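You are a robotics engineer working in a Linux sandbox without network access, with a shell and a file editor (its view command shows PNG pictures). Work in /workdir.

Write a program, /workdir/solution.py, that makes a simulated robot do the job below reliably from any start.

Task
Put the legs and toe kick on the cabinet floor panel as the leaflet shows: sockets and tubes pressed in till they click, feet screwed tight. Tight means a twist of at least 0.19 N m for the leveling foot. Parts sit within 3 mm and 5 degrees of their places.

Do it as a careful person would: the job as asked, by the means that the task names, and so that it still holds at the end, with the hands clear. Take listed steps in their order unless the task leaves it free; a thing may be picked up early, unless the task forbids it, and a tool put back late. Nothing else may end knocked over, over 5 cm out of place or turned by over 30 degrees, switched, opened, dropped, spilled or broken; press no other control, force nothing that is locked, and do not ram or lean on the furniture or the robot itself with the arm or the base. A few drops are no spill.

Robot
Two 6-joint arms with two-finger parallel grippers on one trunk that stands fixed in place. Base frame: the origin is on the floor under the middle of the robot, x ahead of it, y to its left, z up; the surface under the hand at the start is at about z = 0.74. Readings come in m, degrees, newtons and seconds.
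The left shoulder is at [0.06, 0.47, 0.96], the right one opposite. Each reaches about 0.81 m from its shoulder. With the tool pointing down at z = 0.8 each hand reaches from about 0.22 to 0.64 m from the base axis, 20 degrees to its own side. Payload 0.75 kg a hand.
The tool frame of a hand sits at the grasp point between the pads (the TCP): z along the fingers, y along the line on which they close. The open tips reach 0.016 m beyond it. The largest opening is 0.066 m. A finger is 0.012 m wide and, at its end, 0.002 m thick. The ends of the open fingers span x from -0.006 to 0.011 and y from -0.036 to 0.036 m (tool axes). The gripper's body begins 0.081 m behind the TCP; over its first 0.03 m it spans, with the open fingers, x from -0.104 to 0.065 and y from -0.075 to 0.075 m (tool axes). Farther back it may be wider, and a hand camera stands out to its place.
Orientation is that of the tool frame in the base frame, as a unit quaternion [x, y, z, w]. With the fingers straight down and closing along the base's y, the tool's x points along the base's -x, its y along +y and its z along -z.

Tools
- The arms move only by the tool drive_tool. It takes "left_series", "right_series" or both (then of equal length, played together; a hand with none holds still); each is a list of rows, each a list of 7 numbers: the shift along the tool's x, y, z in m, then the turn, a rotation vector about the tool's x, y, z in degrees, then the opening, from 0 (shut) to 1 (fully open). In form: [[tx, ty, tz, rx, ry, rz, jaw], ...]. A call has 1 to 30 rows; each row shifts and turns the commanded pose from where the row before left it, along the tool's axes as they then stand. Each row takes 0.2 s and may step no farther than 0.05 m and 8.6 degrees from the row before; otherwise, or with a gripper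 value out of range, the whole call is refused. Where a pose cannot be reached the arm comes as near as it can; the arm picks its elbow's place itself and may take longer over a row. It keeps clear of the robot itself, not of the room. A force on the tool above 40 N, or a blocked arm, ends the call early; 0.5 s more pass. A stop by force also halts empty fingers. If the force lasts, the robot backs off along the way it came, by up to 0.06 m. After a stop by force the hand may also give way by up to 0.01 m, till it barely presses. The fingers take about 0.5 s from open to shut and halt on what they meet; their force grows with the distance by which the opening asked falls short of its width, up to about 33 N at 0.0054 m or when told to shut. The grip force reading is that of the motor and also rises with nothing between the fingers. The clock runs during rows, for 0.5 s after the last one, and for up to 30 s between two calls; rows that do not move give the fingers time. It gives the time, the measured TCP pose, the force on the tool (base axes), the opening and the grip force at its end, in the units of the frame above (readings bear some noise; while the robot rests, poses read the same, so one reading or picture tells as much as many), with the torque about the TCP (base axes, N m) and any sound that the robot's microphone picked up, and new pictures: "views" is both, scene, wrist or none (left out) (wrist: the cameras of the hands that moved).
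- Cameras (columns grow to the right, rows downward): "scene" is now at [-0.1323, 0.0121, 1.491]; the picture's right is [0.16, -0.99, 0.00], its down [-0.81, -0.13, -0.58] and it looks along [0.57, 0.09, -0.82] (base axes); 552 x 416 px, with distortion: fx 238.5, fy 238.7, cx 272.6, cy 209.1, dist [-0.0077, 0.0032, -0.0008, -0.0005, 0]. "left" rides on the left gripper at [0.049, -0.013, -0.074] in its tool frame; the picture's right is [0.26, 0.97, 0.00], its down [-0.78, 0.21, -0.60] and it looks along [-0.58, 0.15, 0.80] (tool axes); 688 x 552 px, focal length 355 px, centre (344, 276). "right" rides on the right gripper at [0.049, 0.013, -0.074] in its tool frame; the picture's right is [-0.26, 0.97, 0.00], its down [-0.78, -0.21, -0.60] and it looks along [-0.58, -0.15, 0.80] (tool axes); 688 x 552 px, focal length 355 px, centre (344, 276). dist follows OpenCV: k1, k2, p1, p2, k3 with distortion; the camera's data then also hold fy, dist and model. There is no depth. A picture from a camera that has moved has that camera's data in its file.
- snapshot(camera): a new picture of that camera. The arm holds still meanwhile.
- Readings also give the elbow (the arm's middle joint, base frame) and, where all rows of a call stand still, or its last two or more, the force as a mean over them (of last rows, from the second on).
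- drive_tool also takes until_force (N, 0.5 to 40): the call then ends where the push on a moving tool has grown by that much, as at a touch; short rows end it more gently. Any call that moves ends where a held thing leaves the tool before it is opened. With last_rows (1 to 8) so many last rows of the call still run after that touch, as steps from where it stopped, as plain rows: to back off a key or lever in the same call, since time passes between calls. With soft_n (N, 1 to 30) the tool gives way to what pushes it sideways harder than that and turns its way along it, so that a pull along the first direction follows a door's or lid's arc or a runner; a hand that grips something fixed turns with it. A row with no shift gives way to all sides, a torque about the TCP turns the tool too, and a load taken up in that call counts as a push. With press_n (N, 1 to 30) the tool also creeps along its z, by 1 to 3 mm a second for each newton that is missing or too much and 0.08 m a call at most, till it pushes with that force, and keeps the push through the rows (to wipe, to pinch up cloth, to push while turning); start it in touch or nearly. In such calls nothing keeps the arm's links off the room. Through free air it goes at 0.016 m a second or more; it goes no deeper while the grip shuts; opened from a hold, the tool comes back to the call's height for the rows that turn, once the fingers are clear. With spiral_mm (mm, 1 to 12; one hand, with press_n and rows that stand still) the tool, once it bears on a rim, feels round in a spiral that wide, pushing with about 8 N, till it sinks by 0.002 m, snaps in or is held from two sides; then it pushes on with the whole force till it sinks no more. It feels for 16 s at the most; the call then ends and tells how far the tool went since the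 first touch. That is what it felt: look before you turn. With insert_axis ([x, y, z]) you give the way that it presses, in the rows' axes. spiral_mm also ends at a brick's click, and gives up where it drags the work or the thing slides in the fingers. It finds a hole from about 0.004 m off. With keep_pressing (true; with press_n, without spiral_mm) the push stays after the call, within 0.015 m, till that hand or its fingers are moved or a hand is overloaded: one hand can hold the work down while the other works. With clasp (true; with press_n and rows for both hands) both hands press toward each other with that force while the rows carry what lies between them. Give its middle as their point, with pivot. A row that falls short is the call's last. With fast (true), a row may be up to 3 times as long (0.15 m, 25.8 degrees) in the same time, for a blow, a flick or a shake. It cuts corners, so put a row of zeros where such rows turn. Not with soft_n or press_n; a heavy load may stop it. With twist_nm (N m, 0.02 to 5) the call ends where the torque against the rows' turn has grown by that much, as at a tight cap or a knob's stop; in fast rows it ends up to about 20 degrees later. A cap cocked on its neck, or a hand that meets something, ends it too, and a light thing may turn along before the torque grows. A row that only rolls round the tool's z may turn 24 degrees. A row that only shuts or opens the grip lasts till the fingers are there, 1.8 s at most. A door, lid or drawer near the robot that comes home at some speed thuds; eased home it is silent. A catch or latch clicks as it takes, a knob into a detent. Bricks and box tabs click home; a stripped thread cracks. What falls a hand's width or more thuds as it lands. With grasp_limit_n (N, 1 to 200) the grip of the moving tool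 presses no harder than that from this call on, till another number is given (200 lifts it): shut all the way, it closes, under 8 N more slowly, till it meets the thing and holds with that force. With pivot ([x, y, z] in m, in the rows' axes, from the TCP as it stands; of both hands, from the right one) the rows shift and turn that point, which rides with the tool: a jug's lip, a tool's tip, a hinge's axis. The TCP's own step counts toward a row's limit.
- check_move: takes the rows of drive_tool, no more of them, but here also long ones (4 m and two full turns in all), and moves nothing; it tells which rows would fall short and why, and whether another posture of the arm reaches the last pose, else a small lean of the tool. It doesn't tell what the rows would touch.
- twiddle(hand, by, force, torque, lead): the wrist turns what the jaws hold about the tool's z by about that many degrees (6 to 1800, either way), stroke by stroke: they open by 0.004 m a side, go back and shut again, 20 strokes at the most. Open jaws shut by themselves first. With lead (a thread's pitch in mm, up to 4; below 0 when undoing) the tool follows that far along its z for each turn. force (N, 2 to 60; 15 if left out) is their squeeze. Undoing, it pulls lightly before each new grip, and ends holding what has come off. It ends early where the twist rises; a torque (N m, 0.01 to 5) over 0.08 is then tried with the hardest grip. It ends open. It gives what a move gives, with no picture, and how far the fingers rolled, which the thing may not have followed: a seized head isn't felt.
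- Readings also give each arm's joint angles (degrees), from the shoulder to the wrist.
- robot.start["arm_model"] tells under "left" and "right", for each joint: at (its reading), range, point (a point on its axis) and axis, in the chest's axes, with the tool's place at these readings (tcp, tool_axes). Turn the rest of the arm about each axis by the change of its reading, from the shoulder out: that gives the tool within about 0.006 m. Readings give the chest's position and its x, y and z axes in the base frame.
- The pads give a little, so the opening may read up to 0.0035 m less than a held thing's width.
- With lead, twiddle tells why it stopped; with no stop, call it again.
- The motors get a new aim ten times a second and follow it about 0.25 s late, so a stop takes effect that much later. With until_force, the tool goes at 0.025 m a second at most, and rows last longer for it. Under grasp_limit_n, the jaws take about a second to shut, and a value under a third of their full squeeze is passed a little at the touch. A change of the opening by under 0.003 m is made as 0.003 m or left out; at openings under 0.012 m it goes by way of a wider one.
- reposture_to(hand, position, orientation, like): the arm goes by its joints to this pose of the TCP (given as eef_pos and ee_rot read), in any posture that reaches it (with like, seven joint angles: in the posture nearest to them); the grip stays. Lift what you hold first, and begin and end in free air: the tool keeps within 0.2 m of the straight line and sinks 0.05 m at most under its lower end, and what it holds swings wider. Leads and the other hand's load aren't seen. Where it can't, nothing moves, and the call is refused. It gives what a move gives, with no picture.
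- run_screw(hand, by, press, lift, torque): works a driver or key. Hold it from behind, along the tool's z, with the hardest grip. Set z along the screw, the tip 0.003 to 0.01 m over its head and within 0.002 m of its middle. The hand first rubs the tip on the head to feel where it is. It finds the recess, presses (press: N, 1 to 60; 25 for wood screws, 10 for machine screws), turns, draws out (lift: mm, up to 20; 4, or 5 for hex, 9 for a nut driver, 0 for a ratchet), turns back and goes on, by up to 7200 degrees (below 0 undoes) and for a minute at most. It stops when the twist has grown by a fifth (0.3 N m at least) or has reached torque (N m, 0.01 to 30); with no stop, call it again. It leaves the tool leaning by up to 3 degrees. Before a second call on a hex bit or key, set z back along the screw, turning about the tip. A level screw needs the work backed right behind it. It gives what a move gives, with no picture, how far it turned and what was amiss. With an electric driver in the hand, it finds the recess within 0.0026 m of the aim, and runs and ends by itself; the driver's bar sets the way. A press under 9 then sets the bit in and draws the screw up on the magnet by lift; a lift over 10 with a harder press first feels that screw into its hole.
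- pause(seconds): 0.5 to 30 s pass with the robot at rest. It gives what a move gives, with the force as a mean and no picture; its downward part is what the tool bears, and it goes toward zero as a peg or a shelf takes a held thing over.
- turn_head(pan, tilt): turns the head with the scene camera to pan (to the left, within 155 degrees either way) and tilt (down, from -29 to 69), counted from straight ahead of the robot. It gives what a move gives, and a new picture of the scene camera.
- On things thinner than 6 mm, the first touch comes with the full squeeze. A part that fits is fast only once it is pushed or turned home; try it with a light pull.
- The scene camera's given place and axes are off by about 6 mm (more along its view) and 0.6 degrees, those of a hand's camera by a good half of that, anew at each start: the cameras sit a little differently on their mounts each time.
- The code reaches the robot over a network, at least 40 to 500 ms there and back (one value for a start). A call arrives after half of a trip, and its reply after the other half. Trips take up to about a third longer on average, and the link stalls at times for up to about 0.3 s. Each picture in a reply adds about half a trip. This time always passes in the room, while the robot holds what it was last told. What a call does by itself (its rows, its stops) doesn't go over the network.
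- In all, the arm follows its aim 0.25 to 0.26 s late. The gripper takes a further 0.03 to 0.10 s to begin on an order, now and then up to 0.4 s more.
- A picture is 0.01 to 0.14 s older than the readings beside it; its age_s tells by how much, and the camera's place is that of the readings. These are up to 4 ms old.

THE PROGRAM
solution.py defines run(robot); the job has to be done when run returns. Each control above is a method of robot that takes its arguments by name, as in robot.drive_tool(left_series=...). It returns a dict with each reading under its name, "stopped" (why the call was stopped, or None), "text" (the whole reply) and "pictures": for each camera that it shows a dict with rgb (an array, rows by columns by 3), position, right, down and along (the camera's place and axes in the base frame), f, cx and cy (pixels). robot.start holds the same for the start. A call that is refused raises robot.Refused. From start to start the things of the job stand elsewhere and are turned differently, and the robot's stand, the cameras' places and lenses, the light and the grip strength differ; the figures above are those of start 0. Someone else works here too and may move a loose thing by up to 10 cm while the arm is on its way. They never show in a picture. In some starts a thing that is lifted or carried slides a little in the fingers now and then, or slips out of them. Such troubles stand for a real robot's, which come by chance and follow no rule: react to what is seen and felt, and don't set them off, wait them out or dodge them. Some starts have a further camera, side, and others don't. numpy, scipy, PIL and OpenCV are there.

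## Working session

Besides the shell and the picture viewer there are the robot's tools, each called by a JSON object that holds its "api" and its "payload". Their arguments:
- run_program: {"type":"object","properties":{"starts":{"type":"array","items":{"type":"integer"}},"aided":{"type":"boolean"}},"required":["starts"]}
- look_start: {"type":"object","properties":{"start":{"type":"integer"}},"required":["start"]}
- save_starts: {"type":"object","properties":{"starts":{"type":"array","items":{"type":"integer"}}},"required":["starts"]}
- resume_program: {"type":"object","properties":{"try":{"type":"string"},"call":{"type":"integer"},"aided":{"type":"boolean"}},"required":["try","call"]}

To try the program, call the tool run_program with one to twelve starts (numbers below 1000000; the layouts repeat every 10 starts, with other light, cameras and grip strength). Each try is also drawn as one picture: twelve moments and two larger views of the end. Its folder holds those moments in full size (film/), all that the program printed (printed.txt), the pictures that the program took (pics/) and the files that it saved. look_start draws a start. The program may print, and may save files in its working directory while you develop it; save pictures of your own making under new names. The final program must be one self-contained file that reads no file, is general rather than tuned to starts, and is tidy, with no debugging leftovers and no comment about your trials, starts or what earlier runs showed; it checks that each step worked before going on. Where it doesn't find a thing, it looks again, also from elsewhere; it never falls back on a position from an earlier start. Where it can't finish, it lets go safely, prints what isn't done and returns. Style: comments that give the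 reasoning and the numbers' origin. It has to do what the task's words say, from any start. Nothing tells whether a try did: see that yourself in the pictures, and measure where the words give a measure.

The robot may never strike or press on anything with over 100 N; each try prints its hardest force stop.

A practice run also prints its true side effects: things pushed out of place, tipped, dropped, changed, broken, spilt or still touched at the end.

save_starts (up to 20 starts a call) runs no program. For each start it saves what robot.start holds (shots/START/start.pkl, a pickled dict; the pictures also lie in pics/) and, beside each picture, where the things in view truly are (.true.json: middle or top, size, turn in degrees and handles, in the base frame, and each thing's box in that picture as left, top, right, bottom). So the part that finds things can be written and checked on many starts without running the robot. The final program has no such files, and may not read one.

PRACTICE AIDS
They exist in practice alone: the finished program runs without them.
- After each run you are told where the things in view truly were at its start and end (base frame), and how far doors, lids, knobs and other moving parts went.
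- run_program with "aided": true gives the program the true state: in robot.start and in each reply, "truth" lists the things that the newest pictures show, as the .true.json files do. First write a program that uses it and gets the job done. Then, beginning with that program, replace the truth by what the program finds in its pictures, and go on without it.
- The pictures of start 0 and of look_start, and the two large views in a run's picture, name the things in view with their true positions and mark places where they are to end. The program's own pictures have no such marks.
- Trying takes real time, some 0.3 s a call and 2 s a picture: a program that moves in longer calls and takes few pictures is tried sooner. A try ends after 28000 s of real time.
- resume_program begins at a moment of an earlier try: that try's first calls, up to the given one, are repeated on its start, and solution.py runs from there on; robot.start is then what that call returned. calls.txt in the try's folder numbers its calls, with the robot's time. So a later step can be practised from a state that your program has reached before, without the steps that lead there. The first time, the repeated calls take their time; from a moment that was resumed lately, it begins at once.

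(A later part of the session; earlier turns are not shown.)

```bash
cd /workdir; cat src/10_geometry.py src/20_shapes.py src/25_parts.py
```

```text
from dataclasses import dataclass, replace
from functools import lru_cache, reduce

import cv2
import numpy as np
from scipy import ndimage
from scipy.optimize import least_squares
from scipy.spatial import cKDTree
from scipy.spatial.transform import Rotation

MM = 0.001
UP = np.array([0.0, 0.0, 1.0])
TABLE_Z = 0.74


def trace(*words):
    """Stands in for the development log."""


# ---------------------------------------------------------------------------
# Poses: 4 x 4 matrices, or stacks of them. Lengths in m, angles in degrees.
# ---------------------------------------------------------------------------

def shift(x=0.0, y=0.0, z=0.0):
    x, y, z = np.broadcast_arrays(x, y, z)
    T = np.tile(np.eye(4), x.shape + (1, 1))
    T[..., 0, 3], T[..., 1, 3], T[..., 2, 3] = x, y, z
    return T


def turn(axis, degrees):
    a = np.radians(degrees)
    i, j = {"x": (1, 2), "y": (2, 0), "z": (0, 1)}[axis]
    T = np.tile(np.eye(4), np.shape(a) + (1, 1))
    T[..., i, i] = T[..., j, j] = np.cos(a)
    T[..., j, i], T[..., i, j] = np.sin(a), -np.sin(a)
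    return T


def from_step(step):
    """The pose of a step: a shift and a rotation vector, as in a row."""
    step = np.asarray(step, float)
    T = shift(step[..., 0], step[..., 1], step[..., 2])
    T[..., :3, :3] = Rotation.from_rotvec(step[..., 3:], degrees=True).as_matrix()
    return T


def to_step(T):
    return np.concatenate([T[..., :3, 3], Rotation.from_matrix(T[..., :3, :3]).as_rotvec(degrees=True)], -1)


def inv(T):
    return np.linalg.inv(T)


def apply(T, points):
    return points @ np.swapaxes(T[..., :3, :3], -1, -2) + T[..., None, :3, 3]


def norm(v):
    return np.sqrt(np.einsum("...i,...i", v, v))


def unit(v):
    return v / np.maximum(norm(v), 1e-12)[..., None]


def angle(a, b):
    return np.degrees(np.arccos(np.clip(np.sum(unit(a) * unit(b), -1), -1, 1)))


def heading(v):
    return np.degrees(np.arctan2(v[..., 1], v[..., 0]))


def wrap(degrees, period=360):
    return (degrees + period / 2) % period - period / 2


def at(T):
    """A frame with the origin of T and the base's axes."""
    return shift(T[..., 0, 3], T[..., 1, 3], T[..., 2, 3])


def grid(*axes):
    return np.stack(np.meshgrid(*axes, indexing="ij"), -1).reshape(-1, len(axes))


def span(half, step):
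    n = int(round(half / step))
    return np.arange(-n, n + 1) * step


# ---------------------------------------------------------------------------
# The arms
# ---------------------------------------------------------------------------

# Link lengths, as robot.start["arm_model"] gives them.
UPPER_ARM = (0.06, 0.0, 0.30)
FOREARM = 0.30
HAND = 0.1997
DOWN = turn("y", 180)


class Kinematics:
    """One arm's joints, and where its tool and camera truly are.

    The readings are off by the joints' zero errors, the links' sag, the base's
    seat and the camera's mount. `errors` holds these 21 numbers; they are
    fitted to pictures of the panel at each start."""

    # Their usual sizes: zeros (degrees), sag of joints 2 to 5 (degrees at full
    # lever), base shift (m) and tilt, camera shift (m) and turn.
    SPREAD = np.array([1.0, 0.5, 0.5, 3, 3, 3, 0.2, 0.2, 0.2, 0.2, 0.01, 0.01, 0.001, 0.3, 0.3,
                       0.003, 0.003, 0.004, 0.25, 0.25, 0.25])

    def __init__(self, side, start):
        self.side = side
        model = start["arm_model"][side]
        self.shoulder = np.add(start["chest position"], model["point"][1])
        # The left arm counts its three roll joints the other way round.
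        sign = 1 if side == "right" else -1
        self.signs = np.array([sign, 1, 1, sign, 1, sign])
        self.limits = np.delete(np.array(model["range"]), 2, 0)
        self.errors = np.zeros(21)
        self.mount = inv(self.read_pose(start)) @ camera_pose(start["pictures"][side])

    def read_joints(self, reply):
        return np.delete(reply[self.side + "_joint angles"], 2) * self.signs

    def read_pose(self, reply):
        T = shift(*reply[self.side + "_eef_pos"])
        T[:3, :3] = Rotation.from_quat(reply[self.side + "_ee_rot"]).as_matrix()
        return T

    def links(self, q):
        """The frames of elbow, wrist and tool of a faultless arm."""
        upper = shift(*self.shoulder) @ turn("z", q[..., 0]) @ turn("y", q[..., 1])
        elbow = upper @ shift(*UPPER_ARM) @ turn("y", q[..., 2])
        wrist = elbow @ shift(z=FOREARM) @ turn("z", q[..., 3])
        return elbow, wrist, wrist @ turn("y", q[..., 4]) @ turn("z", q[..., 5]) @ shift(z=HAND)

    def levers(self, q):
        """How strongly the links' weight turns each joint, in lengths of a link."""
        _, wrist, tool = self.links(q)
        weight = np.cross(tool[..., :3, 2], -UP)
        fore = np.sin(np.radians(q[..., 1] + q[..., 2]))
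        return np.stack([0 * fore, np.sin(np.radians(q[..., 1])) + fore, fore, np.sum(weight * wrist[..., :3, 2], -1),
                         np.sum(weight * wrist[..., :3, 1], -1), 0 * fore], -1)

    def jacobian(self, q):
        """Shift (m) and turn (radians) of the tool for a radian of each joint."""
        moved, here = self.links(q + 0.01 * np.eye(6))[2], self.links(q)[2]
        shifts, turns = (moved - here)[:, :3, 3], np.radians(to_step(moved @ inv(here))[:, 3:])
        return np.hstack([shifts, turns]).T / np.radians(0.01)

    def _joint_errors(self, q):
        return self.errors[:6] + self.levers(q) * [0, *self.errors[6:10], 0]

    def _seat(self):
        return shift(*self.shoulder) @ from_step([*self.errors[10:15], 0]) @ shift(*-self.shoulder)

    def tool(self, q):
        """The true pose of the tool at these readings of the joints."""
        return self._seat() @ self.links(q + self._joint_errors(q))[2]

    def tool_at(self, reply):
        """The joints are read to 0.1 degrees; the TCP's reading is finer."""
        q = self.read_joints(reply)
        return shift(*(self.read_pose(reply) - self.links(q)[2])[:3, 3]) @ self.tool(q)

    def camera(self):
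        return from_step(self.errors[15:]) @ self.mount

    def solve(self, T):
        """Joint angles of a faultless arm, elbow up; NaN out of reach."""
        w = T[..., :3, 3] - HAND * T[..., :3, 2] - self.shoulder
        upper, crook = np.hypot(UPPER_ARM[0], UPPER_ARM[2]), np.arctan2(UPPER_ARM[0], UPPER_ARM[2])
        c = (norm(w) ** 2 - upper ** 2 - FOREARM ** 2) / (2 * upper * FOREARM)
        bend = np.arccos(np.where(np.abs(c) < 1, c, np.nan))
        lean = np.arctan2(norm(w[..., :2]), w[..., 2]) - np.arctan2(FOREARM * np.sin(bend), upper + FOREARM * c)
        q1, q2, q3 = heading(w), np.degrees(lean - crook), np.degrees(bend + crook)
        M = turn("y", -q2 - q3) @ turn("z", -q1) @ T
        return np.stack([q1, q2, q3, heading(M[..., :2, 2]), angle(M[..., :3, 2], UP),
                         180 - heading(M[..., 2, :2]) % 360], -1)

    def joints(self, T):
        """The readings of the joints at which the tool truly has the pose T."""
        q = self.solve(inv(self._seat()) @ T)
        return q - self._joint_errors(q - self.errors[:6])

    def slack(self, q):
        """Degrees left to the nearest limit, stretched elbow or straight wrist."""
        low, high = self.limits.T.copy()
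        low[2:5], high[3] = (22, -125, 12), 125
        return np.nan_to_num(np.minimum(q - low, high - q).min(-1), nan=-90)


def camera_pose(picture):
    T = shift(*picture["position"])
    T[:3, :3] = Rotation.from_matrix(np.stack([picture[k] for k in ("right", "down", "along")], 1)).as_matrix()
    return T


# ---------------------------------------------------------------------------
# Shapes: every thing is a few blocks and rings along its own z
# ---------------------------------------------------------------------------

# Colours of faces that look up, in middling light.
WOOD, WHITE, BLUE = (200, 165, 118), (222, 218, 215), (72, 110, 180)
BLACK, HOLE, SLATE = (62, 60, 61), (80, 70, 60), (95, 90, 96)
ORANGE, GREY, RUBBER = (235, 120, 45), (170, 168, 172), (70, 68, 68)


class Block:
    def __init__(self, x, y, z, colour, sides=None):
        """Extents in mm. `sides` are the colours of the x and y faces."""
        self.low, self.high = np.array([x, y, z], float).T * MM
        self.colours = np.array([*(sides or (colour, colour)), colour], float)

    def hit(self, eye, rays):
        """Where rays enter: distance (inf for a miss), normal and colour."""
        rays = np.where(np.abs(rays) < 1e-9, 1e-9, rays)
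        a, b = (self.low - eye) / rays, (self.high - eye) / rays
        near, far = np.minimum(a, b), np.maximum(a, b).min(1)
        face, t = near.argmax(1), near.max(1)
        return np.where((t < far) & (t > 0), t, np.inf), -np.eye(3)[face] * np.sign(rays), self.colours[face]

    def edges(self, eye, step):
        """Points on the edges, and the edges' directions there."""
        for axis in range(3):
            n = int((self.high - self.low)[axis] / step)
            values = [[low, high] for low, high in zip(self.low, self.high)]
            values[axis] = np.linspace(self.low[axis], self.high[axis], n + 2)[1:-1]
            points = grid(*values)
            yield points, np.tile(np.eye(3)[axis], (len(points), 1))

    def distance(self, points):
        return outside(np.maximum(self.low - points, points - self.high))


class Ring:
    def __init__(self, diameter, z, colour, bore=0.0, centre=(0, 0)):
        """Sizes in mm; with no bore it is a cylinder."""
        self.radius, self.bore = diameter * MM / 2, bore * MM / 2
        self.centre = np.array([*centre, 0.0]) * MM
        self.low = self.centre + [-self.radius, -self.radius, z[0] * MM]
        self.high = self.centre + [self.radius, self.radius, z[1] * MM]
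        self.colour = np.array(colour, float)

    def hit(self, eye, rays):
        eye = eye - self.centre
        a, b = np.sum(rays[:, :2] ** 2, 1) + 1e-12, rays[:, :2] @ eye[:2]

        def crossings(radius):
            d = b * b - a * (eye[:2] @ eye[:2] - radius ** 2)
            half = np.where(d > 0, np.sqrt(np.abs(d)), -np.inf)
            return (-b - half) / a, (-b + half) / a

        rise = np.where(np.abs(rays[:, 2]) < 1e-9, 1e-9, rays[:, 2])
        ends = np.sort([(self.low[2] - eye[2]) / rise, (self.high[2] - eye[2]) / rise], 0)
        enter, leave = crossings(self.radius)
        t, wall = np.maximum(enter, ends[0]), (enter > ends[0]) * 1.0
        if self.bore:
            into, out = crossings(self.bore)
            hollow = (into < t) & (t < out)
            t, wall = np.where(hollow, out, t), np.where(hollow, -1.0, wall)
        met = (t < np.minimum(leave, ends[1])) & (t > 0)
        normal = unit((eye + np.where(met, t, 0)[:, None] * rays) * [1, 1, 0]) * wall[:, None]
        normal[:, 2] = (wall == 0) * -np.sign(rise)
        return np.where(met, t, np.inf), normal, np.tile(self.colour, (len(t), 1))

    def edges(self, eye, step):
        for radius in filter(None, (self.radius, self.bore)):
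            a = np.linspace(0, 2 * np.pi, max(8, int(2 * np.pi * radius / step)), endpoint=False)
            out = np.stack([np.cos(a), np.sin(a), 0 * a], 1)
            for z in (self.low[2], self.high[2]):
                yield self.centre + radius * out + z * UP, np.cross(UP, out)
        eye = eye - self.centre
        if norm(eye[:2]) > self.radius:
            z = np.linspace(self.low[2], self.high[2], int((self.high - self.low)[2] / step) + 2)[1:-1]
            for side in (-1, 1):
                a = np.arctan2(eye[1], eye[0]) + side * np.arccos(self.radius / norm(eye[:2]))
                foot = self.centre + self.radius * np.array([np.cos(a), np.sin(a), 0])
                yield foot + z[:, None] * UP, np.tile(UP, (len(z), 1))

    def distance(self, points):
        r, z = norm(points[..., :2] - self.centre[:2]), points[..., 2]
        return outside(np.stack([r - self.radius, np.maximum(self.low[2] - z, z - self.high[2])], -1))


def outside(excess):
    """Signed distance to a shape, from the excess over its bounds along each axis."""
    return norm(np.maximum(excess, 0)) + np.minimum(reduce(np.maximum, excess.T), 0)


@dataclass(eq=False)
class Kind:
    name: str
    solids: list
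    symmetry: int = 360     # degrees about z after which it looks the same; 0 if round
    width: float = 0.0      # between the pads (m)
    holds: tuple = ()       # where the pads meet it: height and the fingertips' lead (mm), and a cost
    rests: tuple = (0,)     # its lean about y (degrees) in each pose in which it can lie

    def __post_init__(self):
        low, high = np.min([s.low for s in self.solids], 0), np.max([s.high for s in self.solids], 0)
        self.middle, self.radius = (low + high) / 2, norm(high - low) / 2
        self.corners = grid(*zip(low, high))
        self.bulk = [s for s in self.solids if s.high[2] - s.low[2] > MM]      # without the prints
        self.outline = np.concatenate([points for s in self.bulk for points, _ in s.edges(np.array([1.0, 0, 0]), 0.012)])

    def rest(self, rotation):
        """Turned so, with its middle over the origin and its lowest point at z = 0."""
        x, y, _ = apply(rotation, self.middle[None])[0]
        return shift(-x, -y, -apply(rotation, self.outline)[:, 2].min()) @ rotation

    def lies(self):
        """Its poses at rest, 15 degrees apart where they look different."""
        return [turn("z", yaw) @ self.rest(turn("y", lean)) for lean in self.rests
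                for yaw in range(0, 360 if lean % 180 else self.symmetry or 1, 15)]


@dataclass(eq=False)
class Thing:
    kind: Kind
    pose: np.ndarray
    evidence: float = 0.0   # that a tube's ends are the right way round

    @property
    def middle(self):
        return apply(self.pose, self.kind.middle[None])[0]

    def moved(self, T):
        return replace(self, pose=T @ self.pose)

    def settled(self, move, eye):
        """After a move that was seen from `eye`, but still at rest: at the same height and lean."""
        ray = self.moved(move).middle - eye
        middle = eye + ray * (self.middle[2] - eye[2]) / ray[2]
        return self.moved(shift(*middle) @ turn("z", heading(move[:3, 0])) @ shift(*-self.middle))


# The kit, measured in pictures (mm). Each part's frame has z along the leg.
LEGS = [(-66, -135), (-66, 135), (82, -135), (82, 135)]     # the front pair first
PEGS = grid([-19, 19], [-19, 19])
EDGING = (150, 125, 90)
PANEL = Kind("panel", [Block((-130, 130), (-190, 190), (-18, 0), WHITE, sides=(EDGING, EDGING)),
                       Block((-85, -61), (-50, 50), (0, 0.02), BLUE)]
             + [Ring(9.5, (0, 0.02), HOLE, centre=peg + leg) for leg in LEGS for peg in PEGS])
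SOCKET = Kind("socket", [Block((-27.7, 27.7), (-27.7, 27.7), (10, 15), BLACK), Ring(41.6, (15, 38.8), BLACK, bore=32.7)]
              + [Ring(9, (0, 10), BLACK, centre=peg) for peg in PEGS],
              symmetry=90, width=0.042, holds=[(28, 10, 0)])
TUBE = Kind("tube", [Ring(31.6, (0, 61), BLACK), Ring(31.6, (61, 85), BLACK, bore=25)],
            symmetry=0, width=0.032, holds=[(62, 12, 0), (42, 12, 0.5), (23, 12, 1), (42, 4, 4), (42, 1, 9)], rests=(0, 90))
CLIP = Kind("clip", [Ring(44, (0, 14.2), ORANGE, bore=33.4), Block((-34, -20), (-7.2, 7.2), (0, 5), ORANGE),
                     Block((-37.5, -34), (-7, 7), (0, 32.3), ORANGE)],
            width=0.044, holds=[(9, 6, 0)])
FOOT = Kind("foot", [Ring(51, (20, 34), GREY), Ring(23.5, (0, 20), (120, 120, 122)),
                     Ring(43.3, (34, 34.02), RUBBER, bore=37.5)],
            symmetry=0, width=0.052, holds=[(27, 11, 0)])
BOARD = Kind("board", [Block((-8, 8), (-190, 190), (0, 98), WOOD, sides=(SLATE, WOOD))] + [
    block for y in (-135, 135) for block in (Block((14.8, 17.2), (y - 12.9, y + 12.9), (39, 62), ORANGE),
                                             Block((8, 14.8), (y - 12.9, y - 9.6), (39, 62), ORANGE),
                                             Block((8, 14.8), (y + 9.6, y + 12.9), (39, 62), ORANGE))],
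    width=0.016, holds=[(72, 12, 0), (82, 10, 1)])
PANEL_Z = TABLE_Z + 0.018
```

```bash
cd /workdir; cat src/40_arm.py src/50_world.py
```

```text
# ---------------------------------------------------------------------------
# Moving an arm
# ---------------------------------------------------------------------------

OPEN = 0.066
TIP = 0.016             # the fingertips' reach beyond the TCP
PAD_X = 0.003           # the middle of the pads along the tool's x
# A finger's sections in the tool's frame, from pictures: z, least and most x, thickness (mm).
FINGER = np.array([(16, -1, 7, 2), (0, -6, 13, 7), (-30, -16, 23, 19), (-48, -21, 31, 22),
                   (-62, -21, 27, 25), (-81, -16, 20, 28)]) * MM

# The servos, fitted to their commands, readings and forces. Friction keeps a joint
# PLAY degrees short of its command, and LOADED_PLAY more at a full lever, where it
# also sinks by SAG. It pushes with STIFFNESS N m for each degree that it is held back.
PLAY = np.array([0.17, 0.1, 0.22, 0.1, 0.08, 0.25])
LOADED_PLAY = np.array([0, 0.4, 0.2, 0, 0.05, 0])
SAG = np.array([0, 0.75, 0.45, 0.5, 0.55, 0])
STIFFNESS = np.array([1.0, 3.8, 3.7, 0.75, 1.4, 0.47])

# How well one picture of the panel fixes the camera (m, degrees).
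SIGHTING_SPREAD = np.array([0.0004] * 3 + [0.07] * 3)


def finger_corners(gap, sections=FINGER):
    """Indexed by finger, section and corner."""
    return np.array([[[(x, side * (gap / 2 + y), z) for x in (low, high) for y in (0, thickness)]
                      for z, low, high, thickness in sections] for side in (-1, 1)])


class Link:
    """The robot, with its newest readings and what it has heard."""

    def __init__(self, robot):
        self.robot = robot
        self.readings = dict(robot.start)
        self.heard = ""

    def call(self, control, **arguments):
        reply = getattr(self.robot, control)(**arguments)
        self.readings.update(reply)
        self.heard += f" {reply.get('heard', '')}"
        return reply


class Arm(Kinematics):
    def __init__(self, side, link):
        super().__init__(side, link.readings)
        self.link = link
        self.opening = OPEN
        self.shunned = []       # postures in which the present step has gone wrong
        self.load = None        # the held thing, posed in the tool's frame
        self.rebase(self.read_pose(link.readings))

    def rebase(self, aim):
        self.aim = aim              # the commanded pose, as the robot reckons it
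        self.play = np.zeros(6)     # where each joint stands within its friction band
        self.checks = 0             # free moves that have confirmed the aim since

    def band(self, q):
        return PLAY + LOADED_PLAY * np.abs(self.levers(q))

    def qualms(self, q):
        """A cost for postures like the shunned ones, so that a step is tried anew in another way."""
        return sum(4 * np.exp(-(norm(np.nan_to_num(q - other)) / 25) ** 2) for other in self.shunned)

    def confirm_aim(self):
        """After a stop or a press the robot's aim is known only roughly; in free air the readings tell it."""
        self.checks += 1
        q = self.q
        told = self.links(q - SAG * self.levers(q) + self.play)[2]
        self.aim = self.aim @ from_step(to_step(inv(self.aim) @ told) * max(1 / self.checks, 0.25))

    @property
    def here(self):
        return self.tool_at(self.link.readings)

    @property
    def q(self):
        q = self.solve(self.read_pose(self.link.readings))
        return q if np.isfinite(q).all() else self.read_joints(self.link.readings)

    @property
    def gap(self):
        return self.link.readings[self.side + "_finger_gap"]

    @property
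    def force(self):
        return np.array(self.link.readings[self.side + "_ft_force"])

    @property
    def holds(self):
        """The pads give, so the gap reads up to 3.5 mm under the load's width."""
        return self.load is not None and -0.006 < self.gap - self.load.kind.width < 0.003

    @property
    def held(self):
        return self.load.moved(self.here)

    def command(self, joints, rest=1, **options):
        """Play a series of commanded joint angles. Returns why it stopped early, or None."""
        aims = np.concatenate([[self.aim], self.links(np.reshape(joints, (-1, 6)))[2]])
        aims = np.concatenate([aims, np.repeat(aims[-1:], rest, 0)])
        commanded = self.solve(aims)
        for change, band in zip(np.nan_to_num(np.diff(commanded, axis=0)), np.nan_to_num(self.band(commanded[1:]))):
            self.play = np.clip(self.play + change, -band, band)
        rows = [[*map(float, step), self.opening / OPEN] for step in np.round(to_step(inv(aims[:-1]) @ aims[1:]), 7) + 0.0]
        for first in range(0, len(rows), 30):
            reply = self.link.call("drive_tool", **{self.side + "_series": rows[first:first + 30]}, **options)
            stopped = reply["stopped"] or next((reply[key] for key in reply if "out of reach" in key), None)
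            if stopped or "press_n" in options:
                self.rebase(self.read_pose(reply))
                return stopped
        self.aim = aims[-1]
        return None

    def _rows(self, corners, stride):
        """Straight lines in the joints' space, cut into rows of at most `stride` m and 8.3 degrees.

        The force is reckoned from the motors, so speeding up reads as a push, the more so
        with the elbow stretched. Rows are therefore shorter there, and at the start."""
        path, shares, way = [], np.linspace(0, 1, 41), 0.0
        for a, b in zip(corners[:-1], corners[1:]):
            q = a + shares[:, None] * (b - a)
            poses = self.links(q)[2]
            steps = to_step(inv(poses[:-1]) @ poses[1:])
            ways = way + np.cumsum(norm(steps[:, :3]))
            longest = np.minimum(np.clip(0.0009 * (q[1:, 2] - 15), 0.012, 0.04), np.minimum(0.012 + 0.6 * ways, stride))
            rows = np.cumsum([0, *np.maximum(norm(steps[:, :3]) / longest, norm(steps[:, 3:]) / 8.3) + 1e-9])
            path += list(a + np.interp(np.linspace(0, rows[-1], int(rows[-1]) + 2)[1:], rows, shares)[:, None] * (b - a))
            way = ways[-1]

    def _commanded(self):
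        joints = self.solve(self.aim)
        return joints if np.isfinite(joints).all() else self.q

    def move(self, waypoints, stride=0.04, exact=False, **options):
        """Bring the joints' readings through the waypoints, allowing for sag and friction.

        With `exact`, the present difference from the servo model is carried along."""
        corners = np.array([self.q, *waypoints])
        start = self._commanded()
        offset = (start - self.q + SAG * self.levers(self.q) - self.play) * exact
        commands, play = [start], self.play
        for a, b in zip(corners[:-1], corners[1:]):
            # A joint is left alone if its move would shift the tool by under 0.4 mm.
            play = np.where(np.abs(b - a) > [0.04, 0.04, 0.06, 0.15, 0.1, 0.3], np.sign(b - a) * self.band(b), play)
            # The friction band is crossed first, so that all joints set off together.
            commands += [q + offset - SAG * self.levers(q) + play for q in (a, b)[len(commands) > 1 or not exact:]]
        return self.command(self._rows(np.array(commands), stride), **options)

    def follow(self, poses, stride=0.012, **options):
        """Take the tool through poses that begin where it is."""
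        path = self.joints(poses)
        if not np.all(self.slack(path) > -8):
            return "out of reach"
        return self.move(path[1:] - path[0] + self.q, stride, **options)

    def slide(self, T, stride=0.012, **options):
        """Move the tool in a straight line to T."""
        here = self.here
        step = to_step(inv(here) @ T)
        shares = np.linspace(0, 1, int(max(norm(step[:3]) / 0.03, norm(step[3:]) / 10)) + 2)
        return self.follow(here @ from_step(shares[:, None] * step), stride, **options)

    def roll(self, degrees, **options):
        """Turn the last joint alone; such rows may be 24 degrees long."""
        count = int(abs(degrees) / 23.5) + 1
        return self.command(np.linspace(0, 1, count + 1)[1:, None] * [0, 0, 0, 0, 0, degrees] + self._commanded(), **options)

    def settle(self, T, tolerance=0.0008, tries=3):
        """Slide to T, and correct until the readings agree."""
        for _ in range(tries):
            stopped = self.slide(T, exact=True)
            miss = to_step(inv(T) @ self.here)
            if stopped or (norm(miss[:3]) < tolerance and norm(miss[3:]) < 0.6):
                return stopped
        return None

    def descend(self, T, tolerance=0.0009):
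        """Come down to within 3 mm over T, exactly in line with it.

        The joints keep moving one way, so their friction stays the same and the corrections hold."""
        for _ in range(3):
            for height in (0.016, 0.009, 0.004, 0.001):
                stopped = self.slide(shift(z=height) @ T, exact=True, rest=2)
                miss = (self.here - T)[:3, 3]
                if stopped or miss[2] < 0.003:
                    break
            stopped = stopped or self.push(0 * UP)
            trace("descend", mm(inv(at(T)) @ at(self.here)), self.force)
            if stopped or norm((self.here - T)[:2, 3]) < tolerance:
                break
            tolerance *= 1.5
        return stopped

    def push(self, forces, rest=2):
        """Lean on what the tool touches with a force (base axes), or with a series of them.

        Sending the tool straight on would push sideways as well, because the
        arm is stiffer in some directions than in others."""
        q = self.q
        bends = np.atleast_2d(forces) @ self.jacobian(q)[:3] / STIFFNESS
        targets = q - SAG * self.levers(q) + bends + np.clip(bends, -self.band(q), self.band(q))
        return self.command([*self._rows(np.array([self._commanded(), targets[0]]), 0.006), *targets[1:]], rest=rest)

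    def grip(self, opening, rest=2, **options):
        self.opening = min(opening, OPEN)
        return self.command([], rest=rest, **options)

    def look(self):
        picture = self.link.call("snapshot", camera=self.side)["pictures"][self.side]
        view = View(picture, self.here @ self.camera())
        hidden = view.hidden.astype(np.uint8)
        for finger in view.project(apply(self.here, finger_corners(self.gap)[:, :-1])):
            for pair in zip(finger[:-1], finger[1:]):
                cv2.fillConvexPoly(hidden, cv2.convexHull(np.concatenate(pair).clip(-9999, 9999).astype(np.int32)), 1)
        view.hidden = cv2.dilate(hidden, np.ones((9, 9))) > 0
        return view

    def calibrate(self, sightings):
        """Fit the errors to pairs of a reply and the camera's true pose."""
        q = np.array([self.read_joints(reply) for reply, _ in sightings])
        fine = at(np.array([self.read_pose(reply) for reply, _ in sightings])) @ inv(at(self.links(q)[2]))
        truth = inv(np.array([pose for _, pose in sightings]))

        def residuals(x):
            self.errors = x * self.SPREAD
            misses = to_step(truth @ fine @ self.tool(q) @ self.camera()) / SIGHTING_SPREAD
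            return np.concatenate([misses.ravel() / np.sqrt(1 + (misses.ravel() / 4) ** 2) ** 0.5, x])

        x = least_squares(residuals, self.errors / self.SPREAD, method="lm").x
        return np.abs(residuals(x)[:-21]).reshape(-1, 6).max(1)


# ---------------------------------------------------------------------------
# What stands where, and ways between the things
# ---------------------------------------------------------------------------

AMPLE = 0.016           # more room than this is as good as any


class Trouble(Exception):
    """A step did not go as planned."""


@lru_cache
def hand_points(gap):
    """Points on a hand (tool's frame), and the room that each needs."""
    z = np.array([16, 11, 5, -2, -10, -20, -30, -40, -50, -65]) * MM
    sections = np.stack([np.interp(-z, -FINGER[:, 0], column) for column in FINGER.T], 1)
    corners = finger_corners(gap, sections)
    fingers = np.concatenate([corners, (corners[:, :, :2] + corners[:, :, 2:]) / 2], 2).reshape(-1, 3)
    rail = grid([-22, 0, 22], span(75, 25), [-81, -111])
    camera = grid([42, 63], [-25, 0, 25], [-72, -98])
    bracket = grid([-102, -78, -52], [-27, 0, 27], [-83, -108, -133])
    body = np.concatenate([rail, camera, bracket]) * MM
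    wrist = np.outer([-0.135, -0.165, -0.2], UP)
    return (np.concatenate([fingers, body, wrist]),
            np.concatenate([0.001 + 0.05 * (TIP - fingers[:, 2]), [0.008] * len(body), [0.055] * len(wrist)]))


def clearance(points, radii, things):
    """The least room between each set of balls and the things, up to AMPLE."""
    flat, radii = points.reshape(-1, 3), np.broadcast_to(radii, points.shape[:-1]).ravel()
    room = np.full(len(flat), AMPLE)
    lows, highs = np.ascontiguousarray(flat.T) - (radii + AMPLE), np.ascontiguousarray(flat.T) + (radii + AMPLE)
    least, most = lows.min(1), highs.max(1)
    for thing in things:
        corners = apply(thing.pose, thing.kind.corners)
        low, high = corners.min(0), corners.max(0)
        if np.all(least < high) and np.all(most > low):
            near = np.nonzero(np.all((lows < high[:, None]) & (highs > low[:, None]), 0))[0]
            local = apply(inv(thing.pose), flat[near])
            for solid in thing.kind.bulk:
                room[near] = np.minimum(room[near], solid.distance(local) - radii[near])
    return room.reshape(points.shape[:-1]).min(-1)


def hand_room(T, gap, things):
    """The least spare room round a hand at each of the poses T."""
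    points, needs = hand_points(round(gap, 3))
    return clearance(apply(T, points), needs, things)


def table_room(T, gap):
    points, needs = hand_points(round(gap, 3))
    return (T[..., 2, :3] @ points.T - needs).min(-1) + T[..., 2, 3] - TABLE_Z


HAND_BULK = Kind("hand", [Block((-104, 65), (-75, 75), (-240, -70), BLACK), Block((-21, 31), (-55, 55), (-70, 16), BLACK)])
FOREARM_BULK = Kind("forearm", [Ring(110, (-50, 300), BLACK)])


def bulk(arm):
    """An arm as a thing that is in the way of the other one, or of the head's view."""
    return [Thing(HAND_BULK, arm.here), Thing(FOREARM_BULK, arm.links(arm.q)[0])]


class World:
    def __init__(self, arms):
        self.arms = arms
        # The robot keeps its hands this far from its stand and its shoulders (check_move shows it).
        self.stand = Thing(Kind("stand", [Block((-300, 185), (-800, 800), (600, 845), BLACK)] + [
            Ring(180, (600, arm.shoulder[2] / MM + 70), BLACK, centre=arm.shoulder[:2] / MM) for arm in arms]), np.eye(4))
        self.panel = None
        self.fitted = []        # parts in their places, posed in the panel's frame
        self.loose = []
        self.obstacles = []     # anything else that stands on the table
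        self.top = None         # the cells of the map that are table top
        self.head = None        # the head camera's pose, corrected by the panel
        self.table = None       # those where a part can safely be set down

    @property
    def assembly(self):
        return [self.panel] + [part.moved(self.panel.pose) for part in self.fitted]

    def inset(self, points):
        """How far points lie inside the panel's edge, seen from above."""
        return np.min((0.13, 0.19) - np.abs((points - self.panel.pose[:3, 3]) @ self.panel.pose[:3, :2]), -1)

    def lying(self, kind):
        return [thing for thing in self.loose if thing.kind is kind]

    def known(self, *but):
        return self.assembly + [thing for thing in self.loose if thing not in but]

    def things(self, *but):
        return self.known(*but) + self.obstacles + [self.stand]

    def room(self, arm, q):
        """The least spare room round the arm and its load in each of the postures q."""
        things, T = self.things(), arm.tool(q)
        for other in self.arms:
            if other is not arm:
                things += bulk(other) + ([other.held] if other.load else [])
        elbow, wrist, _ = arm.links(q)
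        forearm = np.linspace(elbow[..., :3, 3], wrist[..., :3, 3], 7, axis=-2)
        gap = arm.load.kind.width if arm.load else arm.opening
        rooms = [hand_room(T, gap, things), table_room(T, gap), clearance(forearm, 0.045, things)]
        if arm.load:
            points = apply(T @ arm.load.pose, arm.load.kind.outline)
            rooms += [clearance(points, 0, things), points[..., 2].min(-1) - TABLE_Z]
        return np.min(rooms, 0)

    def path(self, arm, goal):
        """Waypoints to the posture `goal`: the lowest arch that clears everything, or else a detour; or None."""
        def raised(q, lift, drawn_in=0.0):
            T = arm.links(q)[2]
            inward = unit((arm.shoulder - T[:3, 3]) * [1, 1, 0])
            options = arm.solve(shift(*(lift * UP + np.outer(drawn_in + lift * np.array([0, 0.1, 0.25, 0.5, 0.8]), inward)).T) @ T)
            return next((option for option in options if arm.slack(option) > min(arm.slack(q), 3) - 1), q)

        def ways():
            for lifts in sorted(grid(*[[0, 0.03, 0.06, 0.1, 0.15, 0.22]] * 2), key=lambda pair: pair.sum() + pair.max()):
                yield [raised(q, lift) for q, lift in zip((arm.q, goal), lifts) if lift]
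            # A long load may have to be drawn in, or turned before or after the swing.
            for lift, drawn_in, swing, roll in grid([0.12, 0.2], [0, 0.07, 0.14], [0.5, 0, 1], [0.5, 0, 1]):
                between = arm.q + np.array([swing] * 5 + [roll]) * (goal - arm.q)
                yield [raised(arm.q, lift), raised(between, lift, drawn_in), raised(goal, lift)]

        ends = self.room(arm, np.array([arm.q, goal]))
        for corners in ways():
            path = arm._rows(np.array([arm.q, *corners, goal]), 0.012)
            # The arm cuts corners by about a centimetre; only the ends may be tighter.
            way = np.cumsum(norm(np.diff(arm.links(np.array([arm.q, *path]))[2][:, :3, 3], axis=0)))
            wanted = np.minimum(0.015, np.minimum(ends[0] + 0.15 * way, ends[1] + 0.15 * (way[-1] - way)) - 0.002)
            if np.all(self.room(arm, path) > wanted):
                return [*corners, goal]
        return None
```

```bash
cd /workdir; cat src/70_plan.py src/80_hand.py
```

```text
# ---------------------------------------------------------------------------
# Choosing grasps, and stopovers where one grasp won't do
# ---------------------------------------------------------------------------

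AZIMUTHS = np.arange(0, 360, 15)
BACK_OFF = 0.06         # a hand looks at a part from this far before it takes it
STOPOVER = 4.0          # the cost of setting a part down and taking it again


def grasp(azimuth, lean, height, lead):
    """The tool in a part's frame. The pads straddle its axis, at `height` and `lead` behind the tips."""
    return turn("z", azimuth) @ shift(z=height) @ turn("y", lean) @ DOWN @ shift(x=-PAD_X, z=lead - TIP)


@lru_cache
def grasps(kind):
    """All grasps of a kind and their costs: the first index is the azimuth, the second the style."""
    lean, height, lead, cost = np.array([(lean, *hold) for lean in span(170, 10) for hold in kind.holds]).T
    poses = grasp(AZIMUTHS[:, None], lean, height * MM, lead * MM)
    clear = hand_room(poses, kind.width + 0.006, [Thing(kind, np.eye(4))]) > -0.001
    if kind is TUBE:
        # The camera looks 30 degrees across the fingers. Seen end on, a tube hides how it leans.
        cost = cost + np.interp(np.abs(lean - 30), [10, 20, 30], [9, 3, 0])
    return poses, np.where(clear, cost, np.inf)


def effort(arm, T):
    """The cost of working at the poses T: low with the fingers down and the joints far from their ends."""
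    q = arm.joints(T)
    slack = arm.slack(q)
    cost = ((angle(T[..., :3, 2], -UP) / 35) ** 2 + np.maximum(20 - slack, 0) ** 2 / 100
            + (q[..., 3] / 90) ** 2 + (q[..., 5] / 200) ** 2 + arm.qualms(q))
    return np.where(slack > 0, cost, np.inf)


def access(T, width, things):
    """The cost of getting the fingers to the poses T between the things, and the opening for it.

    They pass 8 mm from the part on each side, or 4 mm where it is crowded."""
    way = T @ shift(z=-np.linspace(0, BACK_OFF, 3))[:, None]
    openings = np.minimum(width + np.array([0.016, 0.008]), OPEN)
    room = np.array([hand_room(way, opening, things).min(0) for opening in openings])
    costs = np.where(room > 0, np.maximum(0.008 - room, 0) / 0.004, np.inf) + [[0], [1.5]]
    return costs.min(0), openings[costs.argmin(0)]


def possible(kind, pose):
    """The costs of the grasps in which the hand stays above the table."""
    poses, costs = grasps(kind)
    T = pose @ poses
    return np.where((T[..., 2, 2] < 0) & (table_room(T, kind.width) > 0), costs, np.inf)


def rate(arm, kind, pose, rise, things):
    """The cost of each grasp of a part at `pose`, if it also has to be held `rise` higher."""
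    T, costs = pose @ grasps(kind)[0], possible(kind, pose)
    live = np.isfinite(costs)
    reached = arm.slack(arm.joints(np.array([shift(z=rise) @ T[live], T[live] @ shift(z=-BACK_OFF)]))).min(0) > 0
    costs[live] += np.where(reached, effort(arm, T[live]), np.inf)
    live = np.isfinite(costs)
    if live.any():
        costs[live] += access(T[live], kind.width, things)[0]
    return costs


@dataclass
class Carry:
    """One arm takes a part with one grasp to one place."""
    cost: float
    arm: Arm
    part: Thing
    hold: np.ndarray        # the tool in the part's frame
    place: np.ndarray
    final: bool
    cant: float = 0.0       # by which the closing fingers tip the board toward the robot


def free_spots(world, things, count=30):
    """Level places on the table or the panel that are clear of everything, spread over the middle."""
    points = world.table.copy()
    inset = world.inset(points)
    points[:, 2] = np.where(inset > 0, PANEL_Z, TABLE_Z)
    points = points[(np.abs(inset) > 0.055) & (clearance(points[:, None] + 0.015 * UP, 0.062, things[1:]) > 0)]
    spots = []
    # Both arms reach best near the robot's middle line.
    for point in points[np.argsort(norm(points[:, :2] - [0.3, world.panel.middle[1] / 3]))]:
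        if len(spots) < count and all(norm(point - spot) > 0.035 for spot in spots):
            spots.append(point)
    return np.array(spots)


def stopovers(world, kind, things):
    """Poses in which a part could be set down, and for each arm the least effort of each style of grasp there."""
    spots = shift(*free_spots(world, things).T)
    places, efforts = [], {arm: [] for arm in world.arms}
    for lean in kind.rests:
        for yaw in range(0, 360, 45) if lean % 180 else [0]:
            lie = turn("z", yaw) @ kind.rest(turn("y", lean))
            places += list(spots @ lie)
            allowed = possible(kind, shift(z=TABLE_Z) @ lie)
            live = np.isfinite(allowed)
            for arm in world.arms:
                costs = np.repeat(allowed[None], len(spots), 0)
                costs[:, live] += effort(arm, shift(z=0.02) @ spots[:, None] @ lie @ grasps(kind)[0][live])
                efforts[arm] += list(costs.min(1))
    return places, np.array(list(efforts.values()))


def plan_carry(world, parts, goal, rise, later=()):
    """The first carry of the cheapest way to bring one of `parts` to the pose `goal`, or None.

    Where things are to come `later`, it ends at a stopover that they will not block."""
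    arms, kind, things = world.arms, parts[0].kind, world.things() + list(later)
    holds = grasps(kind)[0]
    take = {(arm, part): rate(arm, kind, part.pose, 0.02, world.things(part)) for arm in arms for part in parts}
    # Fitting is the harder half of a carry, so its effort counts twice.
    give = {arm: 2 * rate(arm, kind, goal, rise, world.things(*parts)) for arm in arms}
    best = Carry(np.inf, None, None, None, None, True)
    for (arm, part), costs in take.items():
        for spin in range(0, 360, kind.symmetry or 15):
            total = costs + np.roll(give[arm], -spin // 15, 0)
            if total.min() < best.cost and not later:
                best = Carry(total.min(), arm, part, holds.reshape(-1, 4, 4)[total.argmin()],
                             goal @ turn("z", spin), True)
    if best.cost < STOPOVER + 2:
        return best

    # The cheapest route over one or two stopovers, where a part may be turned about its
    # axis at will. Checking for room is slow, so only the route in the lead is checked.
    places, stay = stopovers(world, kind, things)
    sources = list(take)
    first = np.array([take[source].min(0) for source in sources])
    movers = [arms.index(arm) for arm, _ in sources]
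    last = np.array([give[arm].min(0) for arm in arms])[:, None]
    checked = {}
    while True:
        direct = (stay + last).min(2)
        relay = stay + (stay + direct.min(0)[:, None]).min(1, keepdims=True) + STOPOVER
        onward = np.minimum(direct, relay.min(2))
        totals = first[:, None] + stay[movers] + onward.min(0)[:, None] + STOPOVER
        source, index, style = np.unravel_index(totals.argmin(), totals.shape)
        if totals.min() >= best.cost:
            return best if best.arm else None
        taker = onward[:, index].argmin()
        route = [(movers[source], index), (taker, index)]
        if onward[taker, index] < direct[taker, index]:
            second = (stay[taker, :, relay[taker, index].argmin()] + direct.min(0)).argmin()
            route += [(taker, second), (direct[:, second].argmin(), second)]
        stop = next((stop for stop in route if stop not in checked), None)
        if stop is None:
            break
        checked[stop] = rate(arms[stop[0]], kind, places[stop[1]], 0.03, things)
        stay[stop] = checked[stop].min(0)
    arm, part = sources[source]
    before, after = take[arm, part][:, style].argmin(), checked[route[0]][:, style].argmin()
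    return Carry(totals.min(), arm, part, holds[before, style],
                 places[index] @ turn("z", AZIMUTHS[after] - AZIMUTHS[before]), False)


def tipped(cant):
    """The board's turn about its top edge, in its own frame."""
    return shift(z=0.08) @ turn("y", cant) @ shift(z=-0.08)


def plan_board(world, board, goal=None):
    """The cheapest carry of the board to the pose `goal`, or else to a free place; None if there is none.

    The board stands beyond the reach of upright fingers in most cases. They then
    straddle it aslant, and as they shut, it swings into line with them."""
    holds, things = grasps(BOARD)[0], world.things(board)
    best = Carry(np.inf, None, None, None, None, goal is not None)
    for arm in world.arms:
        cants = span(35, 5)
        take = np.array([rate(arm, BOARD, board.pose @ tipped(cant), 0.03, things) + (cant / 15) ** 2 for cant in cants])
        for costs, cant in zip(take, cants):
            live, pose = np.isfinite(costs), board.pose @ tipped(cant)
            if live.any():
                swings = cant == 0 or clearance(apply(pose, BOARD.outline), 0, things) > 0.005
                costs[live] += np.where(swings & (hand_room(pose @ holds[live], OPEN, [board]) > 0.002), 0, np.inf)
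        if np.isinf(take).all():
            continue
        for place, cost in [(goal, 0)] if best.final else board_places(world, arm, board):
            total = take + 2 * rate(arm, BOARD, place, 0.12, things) + cost
            index = np.unravel_index(total.argmin(), total.shape)
            if total[index] < best.cost:
                best = Carry(total[index], arm, board, holds[index[1:]], place, best.final, cants[index[0]])
    return best if best.arm else None


def board_places(world, arm, board=None, count=24):
    """Free places on the table for the board, with costs that grow as it comes near other things."""
    points = MAP[::8, ::8][grown(world.top, -0.03)[::8, ::8]]
    places = (shift(*points.T)[:, None] @ turn("z", np.arange(0, 180, 15))).reshape(-1, 4, 4)
    line = apply(places, grid([0], span(0.19, 0.038), [0]))
    cells = np.round((line - MAP[0, 0])[..., [1, 0]] / CELL)
    places, line = (each[lookup(grown(world.top, -0.03), cells).all(1)] for each in (places, line))
    others = np.concatenate([apply(thing.pose, thing.kind.outline)[::4, :2] for thing in world.things(board)[:-1]])
    room = np.minimum(cKDTree(others).query(line[..., :2])[0], -world.inset(line)).min(1)
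    reach = norm((places[:, :3, 3] - arm.shoulder)[:, :2])
    # The head has to see a face of it, not just its edge.
    facing = np.abs(np.sum((places - world.head)[:, :3, 3] * places[:, :3, 0], 1))
    costs = np.where(room > 0.04, 0.5 / np.clip(room, 0.04, 0.15) + (np.abs(reach - 0.42) / 0.12) ** 4
                     + (np.maximum(0.45 - facing, 0) / 0.1) ** 2, np.inf)
    return [(places[index] @ turn("z", yaw), costs[index]) for index in np.argsort(costs)[:count // 2]
            for yaw in (0, 180) if np.isfinite(costs[index])]


def resting_place(world, arm):
    """Where the held part could be set down as it sits in the fingers, or None."""
    kind, things = arm.load.kind, world.things()
    if kind is BOARD:
        places = np.array([place for place, _ in board_places(world, arm)])
    else:
        lies = np.array([turn("z", yaw) @ kind.rest(turn("y", lean)) @ turn("z", spin) for lean in kind.rests
                         for yaw in AZIMUTHS for spin in (AZIMUTHS if lean % 180 and not kind.symmetry else [0])])
        places = (shift(*free_spots(world, things).T)[:, None] @ lies).reshape(-1, 4, 4)
    T = places @ inv(arm.load.pose)
    costs = np.where(table_room(T, kind.width) > 0, effort(arm, shift(z=0.03) @ T), np.inf)
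    return next((places[index] for index in np.argsort(costs)[:200]
                 if np.isfinite(costs[index] + access(T[index, None], kind.width, things)[0][0])), None)


def screw_stroke(world, arm, foot):
    """The longest run of poses in which the hand can turn a foot clockwise.

    Upright fingers need only the last joint; a leg too far for that is circled with a leaning hand."""
    best = np.zeros((0, 4, 4))
    for lean in (0, 15, -15, 25, -25, 32, -32):
        # Deep in the fingers and on the tool's axis, the disc is turned without being pushed aside.
        T = at(foot) @ grasp(np.arange(360, -360, -7.5), lean, 0.027, 0.016) @ shift(x=0.001 if lean else PAD_X)
        q = arm.joints(T)
        good = (arm.slack(q) > 8) & (arm.slack(arm.joints(T @ shift(z=-0.04))) > 3) & (hand_room(T, OPEN, world.things()) > 0)
        good[1:] &= np.abs(np.diff(q, axis=0)).max(1) < 25
        labels, count = ndimage.label(good)
        if count:
            run = T[labels == np.bincount(labels[good]).argmax()]
            spare = max(len(run) - (19 if lean else 33), 0)
            run = run[spare // 2:len(run) - (spare + 1) // 2]
            if len(run) > len(best) + 2:
                best = run
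    return best


# ---------------------------------------------------------------------------
# Taking, carrying and letting go
# ---------------------------------------------------------------------------

PADS = np.array([PAD_X, 0, 0.005])      # where the pads bear, in the tool's frame
FULL_GRIP = 200                         # lifts the limit on the squeeze


class Handler(Rig):
    def take(self, carry):
        world, arm, part, kind = self.world, carry.arm, carry.part, carry.part.kind
        hold = tipped(carry.cant) @ carry.hold
        arm.opening = OPEN if carry.cant else access((part.pose @ hold)[None], kind.width, world.things(part))[1][0]
        self.travel(arm, arm.joints(part.pose @ hold @ shift(z=-BACK_OFF)))
        frame, sigma, moves = shift(*part.middle), [0.004, 0.004, 0.002, 0.3, 0.3, 4], steps(0.008, 0.001)
        if kind is BOARD:
            # Seen from above, little tells how far along it the hand is.
            part.pose = self.sight_board(part, part.pose, [0.005, 0.005, 0.001, 0.3, 0.3, 1], steps(0.012, 0.002))
            frame, sigma, moves = part.pose, [0.003, 0.001, 0.001, 0.3, 0.3, 1], grid(span(0.006, 0.001), *[[0]] * 4, span(1, 1))
        view = arm.look()
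        seen = search([view], [part], world.known(part), frame, sigma, moves, blur=2)
        trace("take", kind.name, view, part, seen)
        if seen.share > 0.45:
            part.pose = seen.move @ part.pose
        elif kind is not BOARD:
            world.loose.remove(part)
            raise Trouble(f"the {kind.name} is not where it was")
        if kind is TUBE and check_ends(view, part, world.known(part)):
            raise Trouble("the tube lies the other way round")
        T = part.pose @ hold
        check(arm.slide(T @ shift(z=-0.012), exact=True) or arm.settle(T, 0.0015, 2))
        trace("at grasp", mm(inv(T) @ arm.here), arm.force)
        arm.grip(0, grasp_limit_n=FULL_GRIP)
        trace("gripped", arm.gap, arm.force)
        # The pads centre the part and lay its axis in their plane, and the board's length too.
        pose = inv(arm.here) @ part.pose @ tipped(carry.cant)
        righting = from_step([0, 0, 0, *np.degrees(np.cross(pose[:3, 2], pose[:3, 2] * [1, 0, 1]))])
        pose = shift(*PADS) @ righting @ shift(*-PADS) @ pose
        if kind is BOARD:
            pose = pose @ turn("z", wrap(heading(pose[1]), 180))
        pose[1, 3] = 0
        arm.load = replace(part, pose=pose)
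        world.loose.remove(part)
        if not arm.holds:
            raise Trouble(f"the fingers missed the {kind.name}")
        # Straight up for as long as it is on a leg or close to something.
        for _ in range(5):
            stopped = arm.slide(shift(z=0.025) @ arm.here, 0.02, rest=0)
            points = apply(arm.held.pose, kind.outline)
            if stopped or min(clearance(points, 0, world.known()), points[:, 2].min() - TABLE_Z) > 0.01:
                break
        check(stopped != "out of reach" and stopped)
        self.inspect(arm)

    def sight_board(self, board, frame, sigma, moves):
        """The board's pose as the head sees it against the panel; a hand that is over it sees it only edge on."""
        world, view = self.world, self.head_view()
        others = [thing for thing in world.loose if thing is not board] + [thing for arm in self.arms for thing in bulk(arm)]
        seen = fit([view], world.assembly, others + [board], world.panel.pose, [0.003, 0.003, 0.001, 0.1, 0.1, 0.5], (3, 2, 1.2))
        trace("head", "", view, world.assembly, seen, world.panel.pose)
        view.pose = inv(seen.move) @ view.pose
        seen = search([view], [board], world.assembly + others, frame, sigma, moves, blur=1.2)
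        trace("held", "board", view, board, seen, frame)
        if seen.share < 0.6:
            raise Trouble("the board is not where it was")
        return seen.move @ board.pose

    def inspect(self, arm):
        """Look how the load sits in the fingers. It may have slid between the pads, or turned about them."""
        if not arm.holds:
            raise Trouble(f"the {arm.load.kind.name} has slipped")
        view, part, tool, others = arm.look(), arm.held, arm.here, self.world.known()
        if part.kind is BOARD:
            frame = part.pose @ shift(*apply(inv(arm.load.pose), PADS[None])[0])
            slides = grid([0], span(0.02, 0.002), span(0.016, 0.002), span(24, 1), [0], [0])
            pose = self.sight_board(part, frame, [0.001, 0.006, 0.002, 5, 0.5, 0.5], slides)
            arm.load = replace(part, pose=inv(tool) @ pose)
            return view
        frame = part.pose @ shift(z=apply(inv(arm.load.pose), PADS[None])[0, 2])
        frame = frame @ turn("z", heading(tool[:3, 1] @ frame[:3, :3]) - 90)
        seen = fit([view], [part], others, frame, [0.002, 0.0007, 0.003, 0.5, 2, 2], (10, 5, 2.5, 1.5))
        slides = grid(span(0.018, 0.0015), [0], span(0.018, 0.0015), [0], span(6, 3), [0])
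        for lean in (0, 15, -15, 30, -30, 45, -45, 60, -60):
            if seen.share > 0.7:
                break
            tipping = frame @ turn("y", lean) @ inv(frame)
            wider = search([view], [part.moved(tipping)], others, tipping @ frame, [0.008, 0.0007, 0.008, 0.5, 6, 4], slides, 5)
            seen = max(seen, replace(wider, move=wider.move @ tipping), key=lambda result: result.merit)
        trace("held", part.kind.name, view, part, seen, frame)
        if seen.share < 0.45:
            raise Trouble(f"the {part.kind.name} can't be made out in the fingers")
        arm.load = part.moved(inv(tool) @ seen.move)
        return view

    def bring(self, arm, place, height):
        """Carry the load to this height over a place, and return the view from there."""
        for _ in range(3):
            before, T = arm.load.pose, place @ inv(arm.load.pose)
            if (table_room(T, arm.gap) < -0.002 or hand_room(T, arm.gap, self.world.things()) < -0.003
                    or arm.slack(arm.joints(T)) < -2):
                raise Trouble(f"the {arm.load.kind.name} has slid too far in the fingers")
            self.travel(arm, arm.joints(shift(z=height) @ T))
            view = self.inspect(arm)
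            if norm(apply(arm.load.pose, arm.load.kind.corners) - apply(before, arm.load.kind.corners)).max() < 0.007:
                return view
        raise Trouble(f"the {arm.load.kind.name} keeps sliding in the fingers")

    def let_go(self, arm, width):
        """Open as far as there is room round something this wide, and back off."""
        T = arm.here
        arm.load = None
        arm.grip(access(T[None], width, self.world.things())[1][0])
        check(arm.slide(T @ shift(z=-BACK_OFF), 0.02))
        arm.confirm_aim()

    def set_down(self, arm, place):
        self.bring(arm, place, 0.03)
        T, part = place @ inv(arm.load.pose), replace(arm.load, pose=place)
        check(arm.slide(shift(z=0.008) @ T, exact=True) or arm.slide(shift(z=-0.002) @ T, 0.005, exact=True))
        if arm.held.pose[2, 3] > place[2, 3] + 0.002:
            arm.push(-3 * UP)
        trace("down", mm(inv(place) @ arm.held.pose), arm.force)
        try:
            self.let_go(arm, part.kind.width)
        finally:
            self.world.loose.append(part)

    def clear_off(self, arm):
        """Get a hand out from among the things, and rid of what it holds."""
        if not arm.holds:
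            arm.load = None
            arm.grip(arm.gap + 0.012)
        for _ in range(6):
            if self.world.room(arm, arm.q[None])[0] > 0.012 and arm.here[2, 3] > TABLE_Z + 0.07:
                break
            inward = 0.012 * unit((arm.shoulder - arm.here[:3, 3]) * [1, 1, 0])
            ways = [shift(z=0.025) @ arm.here, shift(*inward[:2], 0.025) @ arm.here, arm.here @ shift(z=-0.025)]
            for T in ways if arm.load else ways[::-1]:
                if arm.slide(T, 0.02) != "out of reach":
                    break
        if arm.load:
            place = resting_place(self.world, arm)
            if place is None:
                raise Trouble(f"there is no room to set the {arm.load.kind.name} down")
            self.set_down(arm, place)
        arm.opening = OPEN
```

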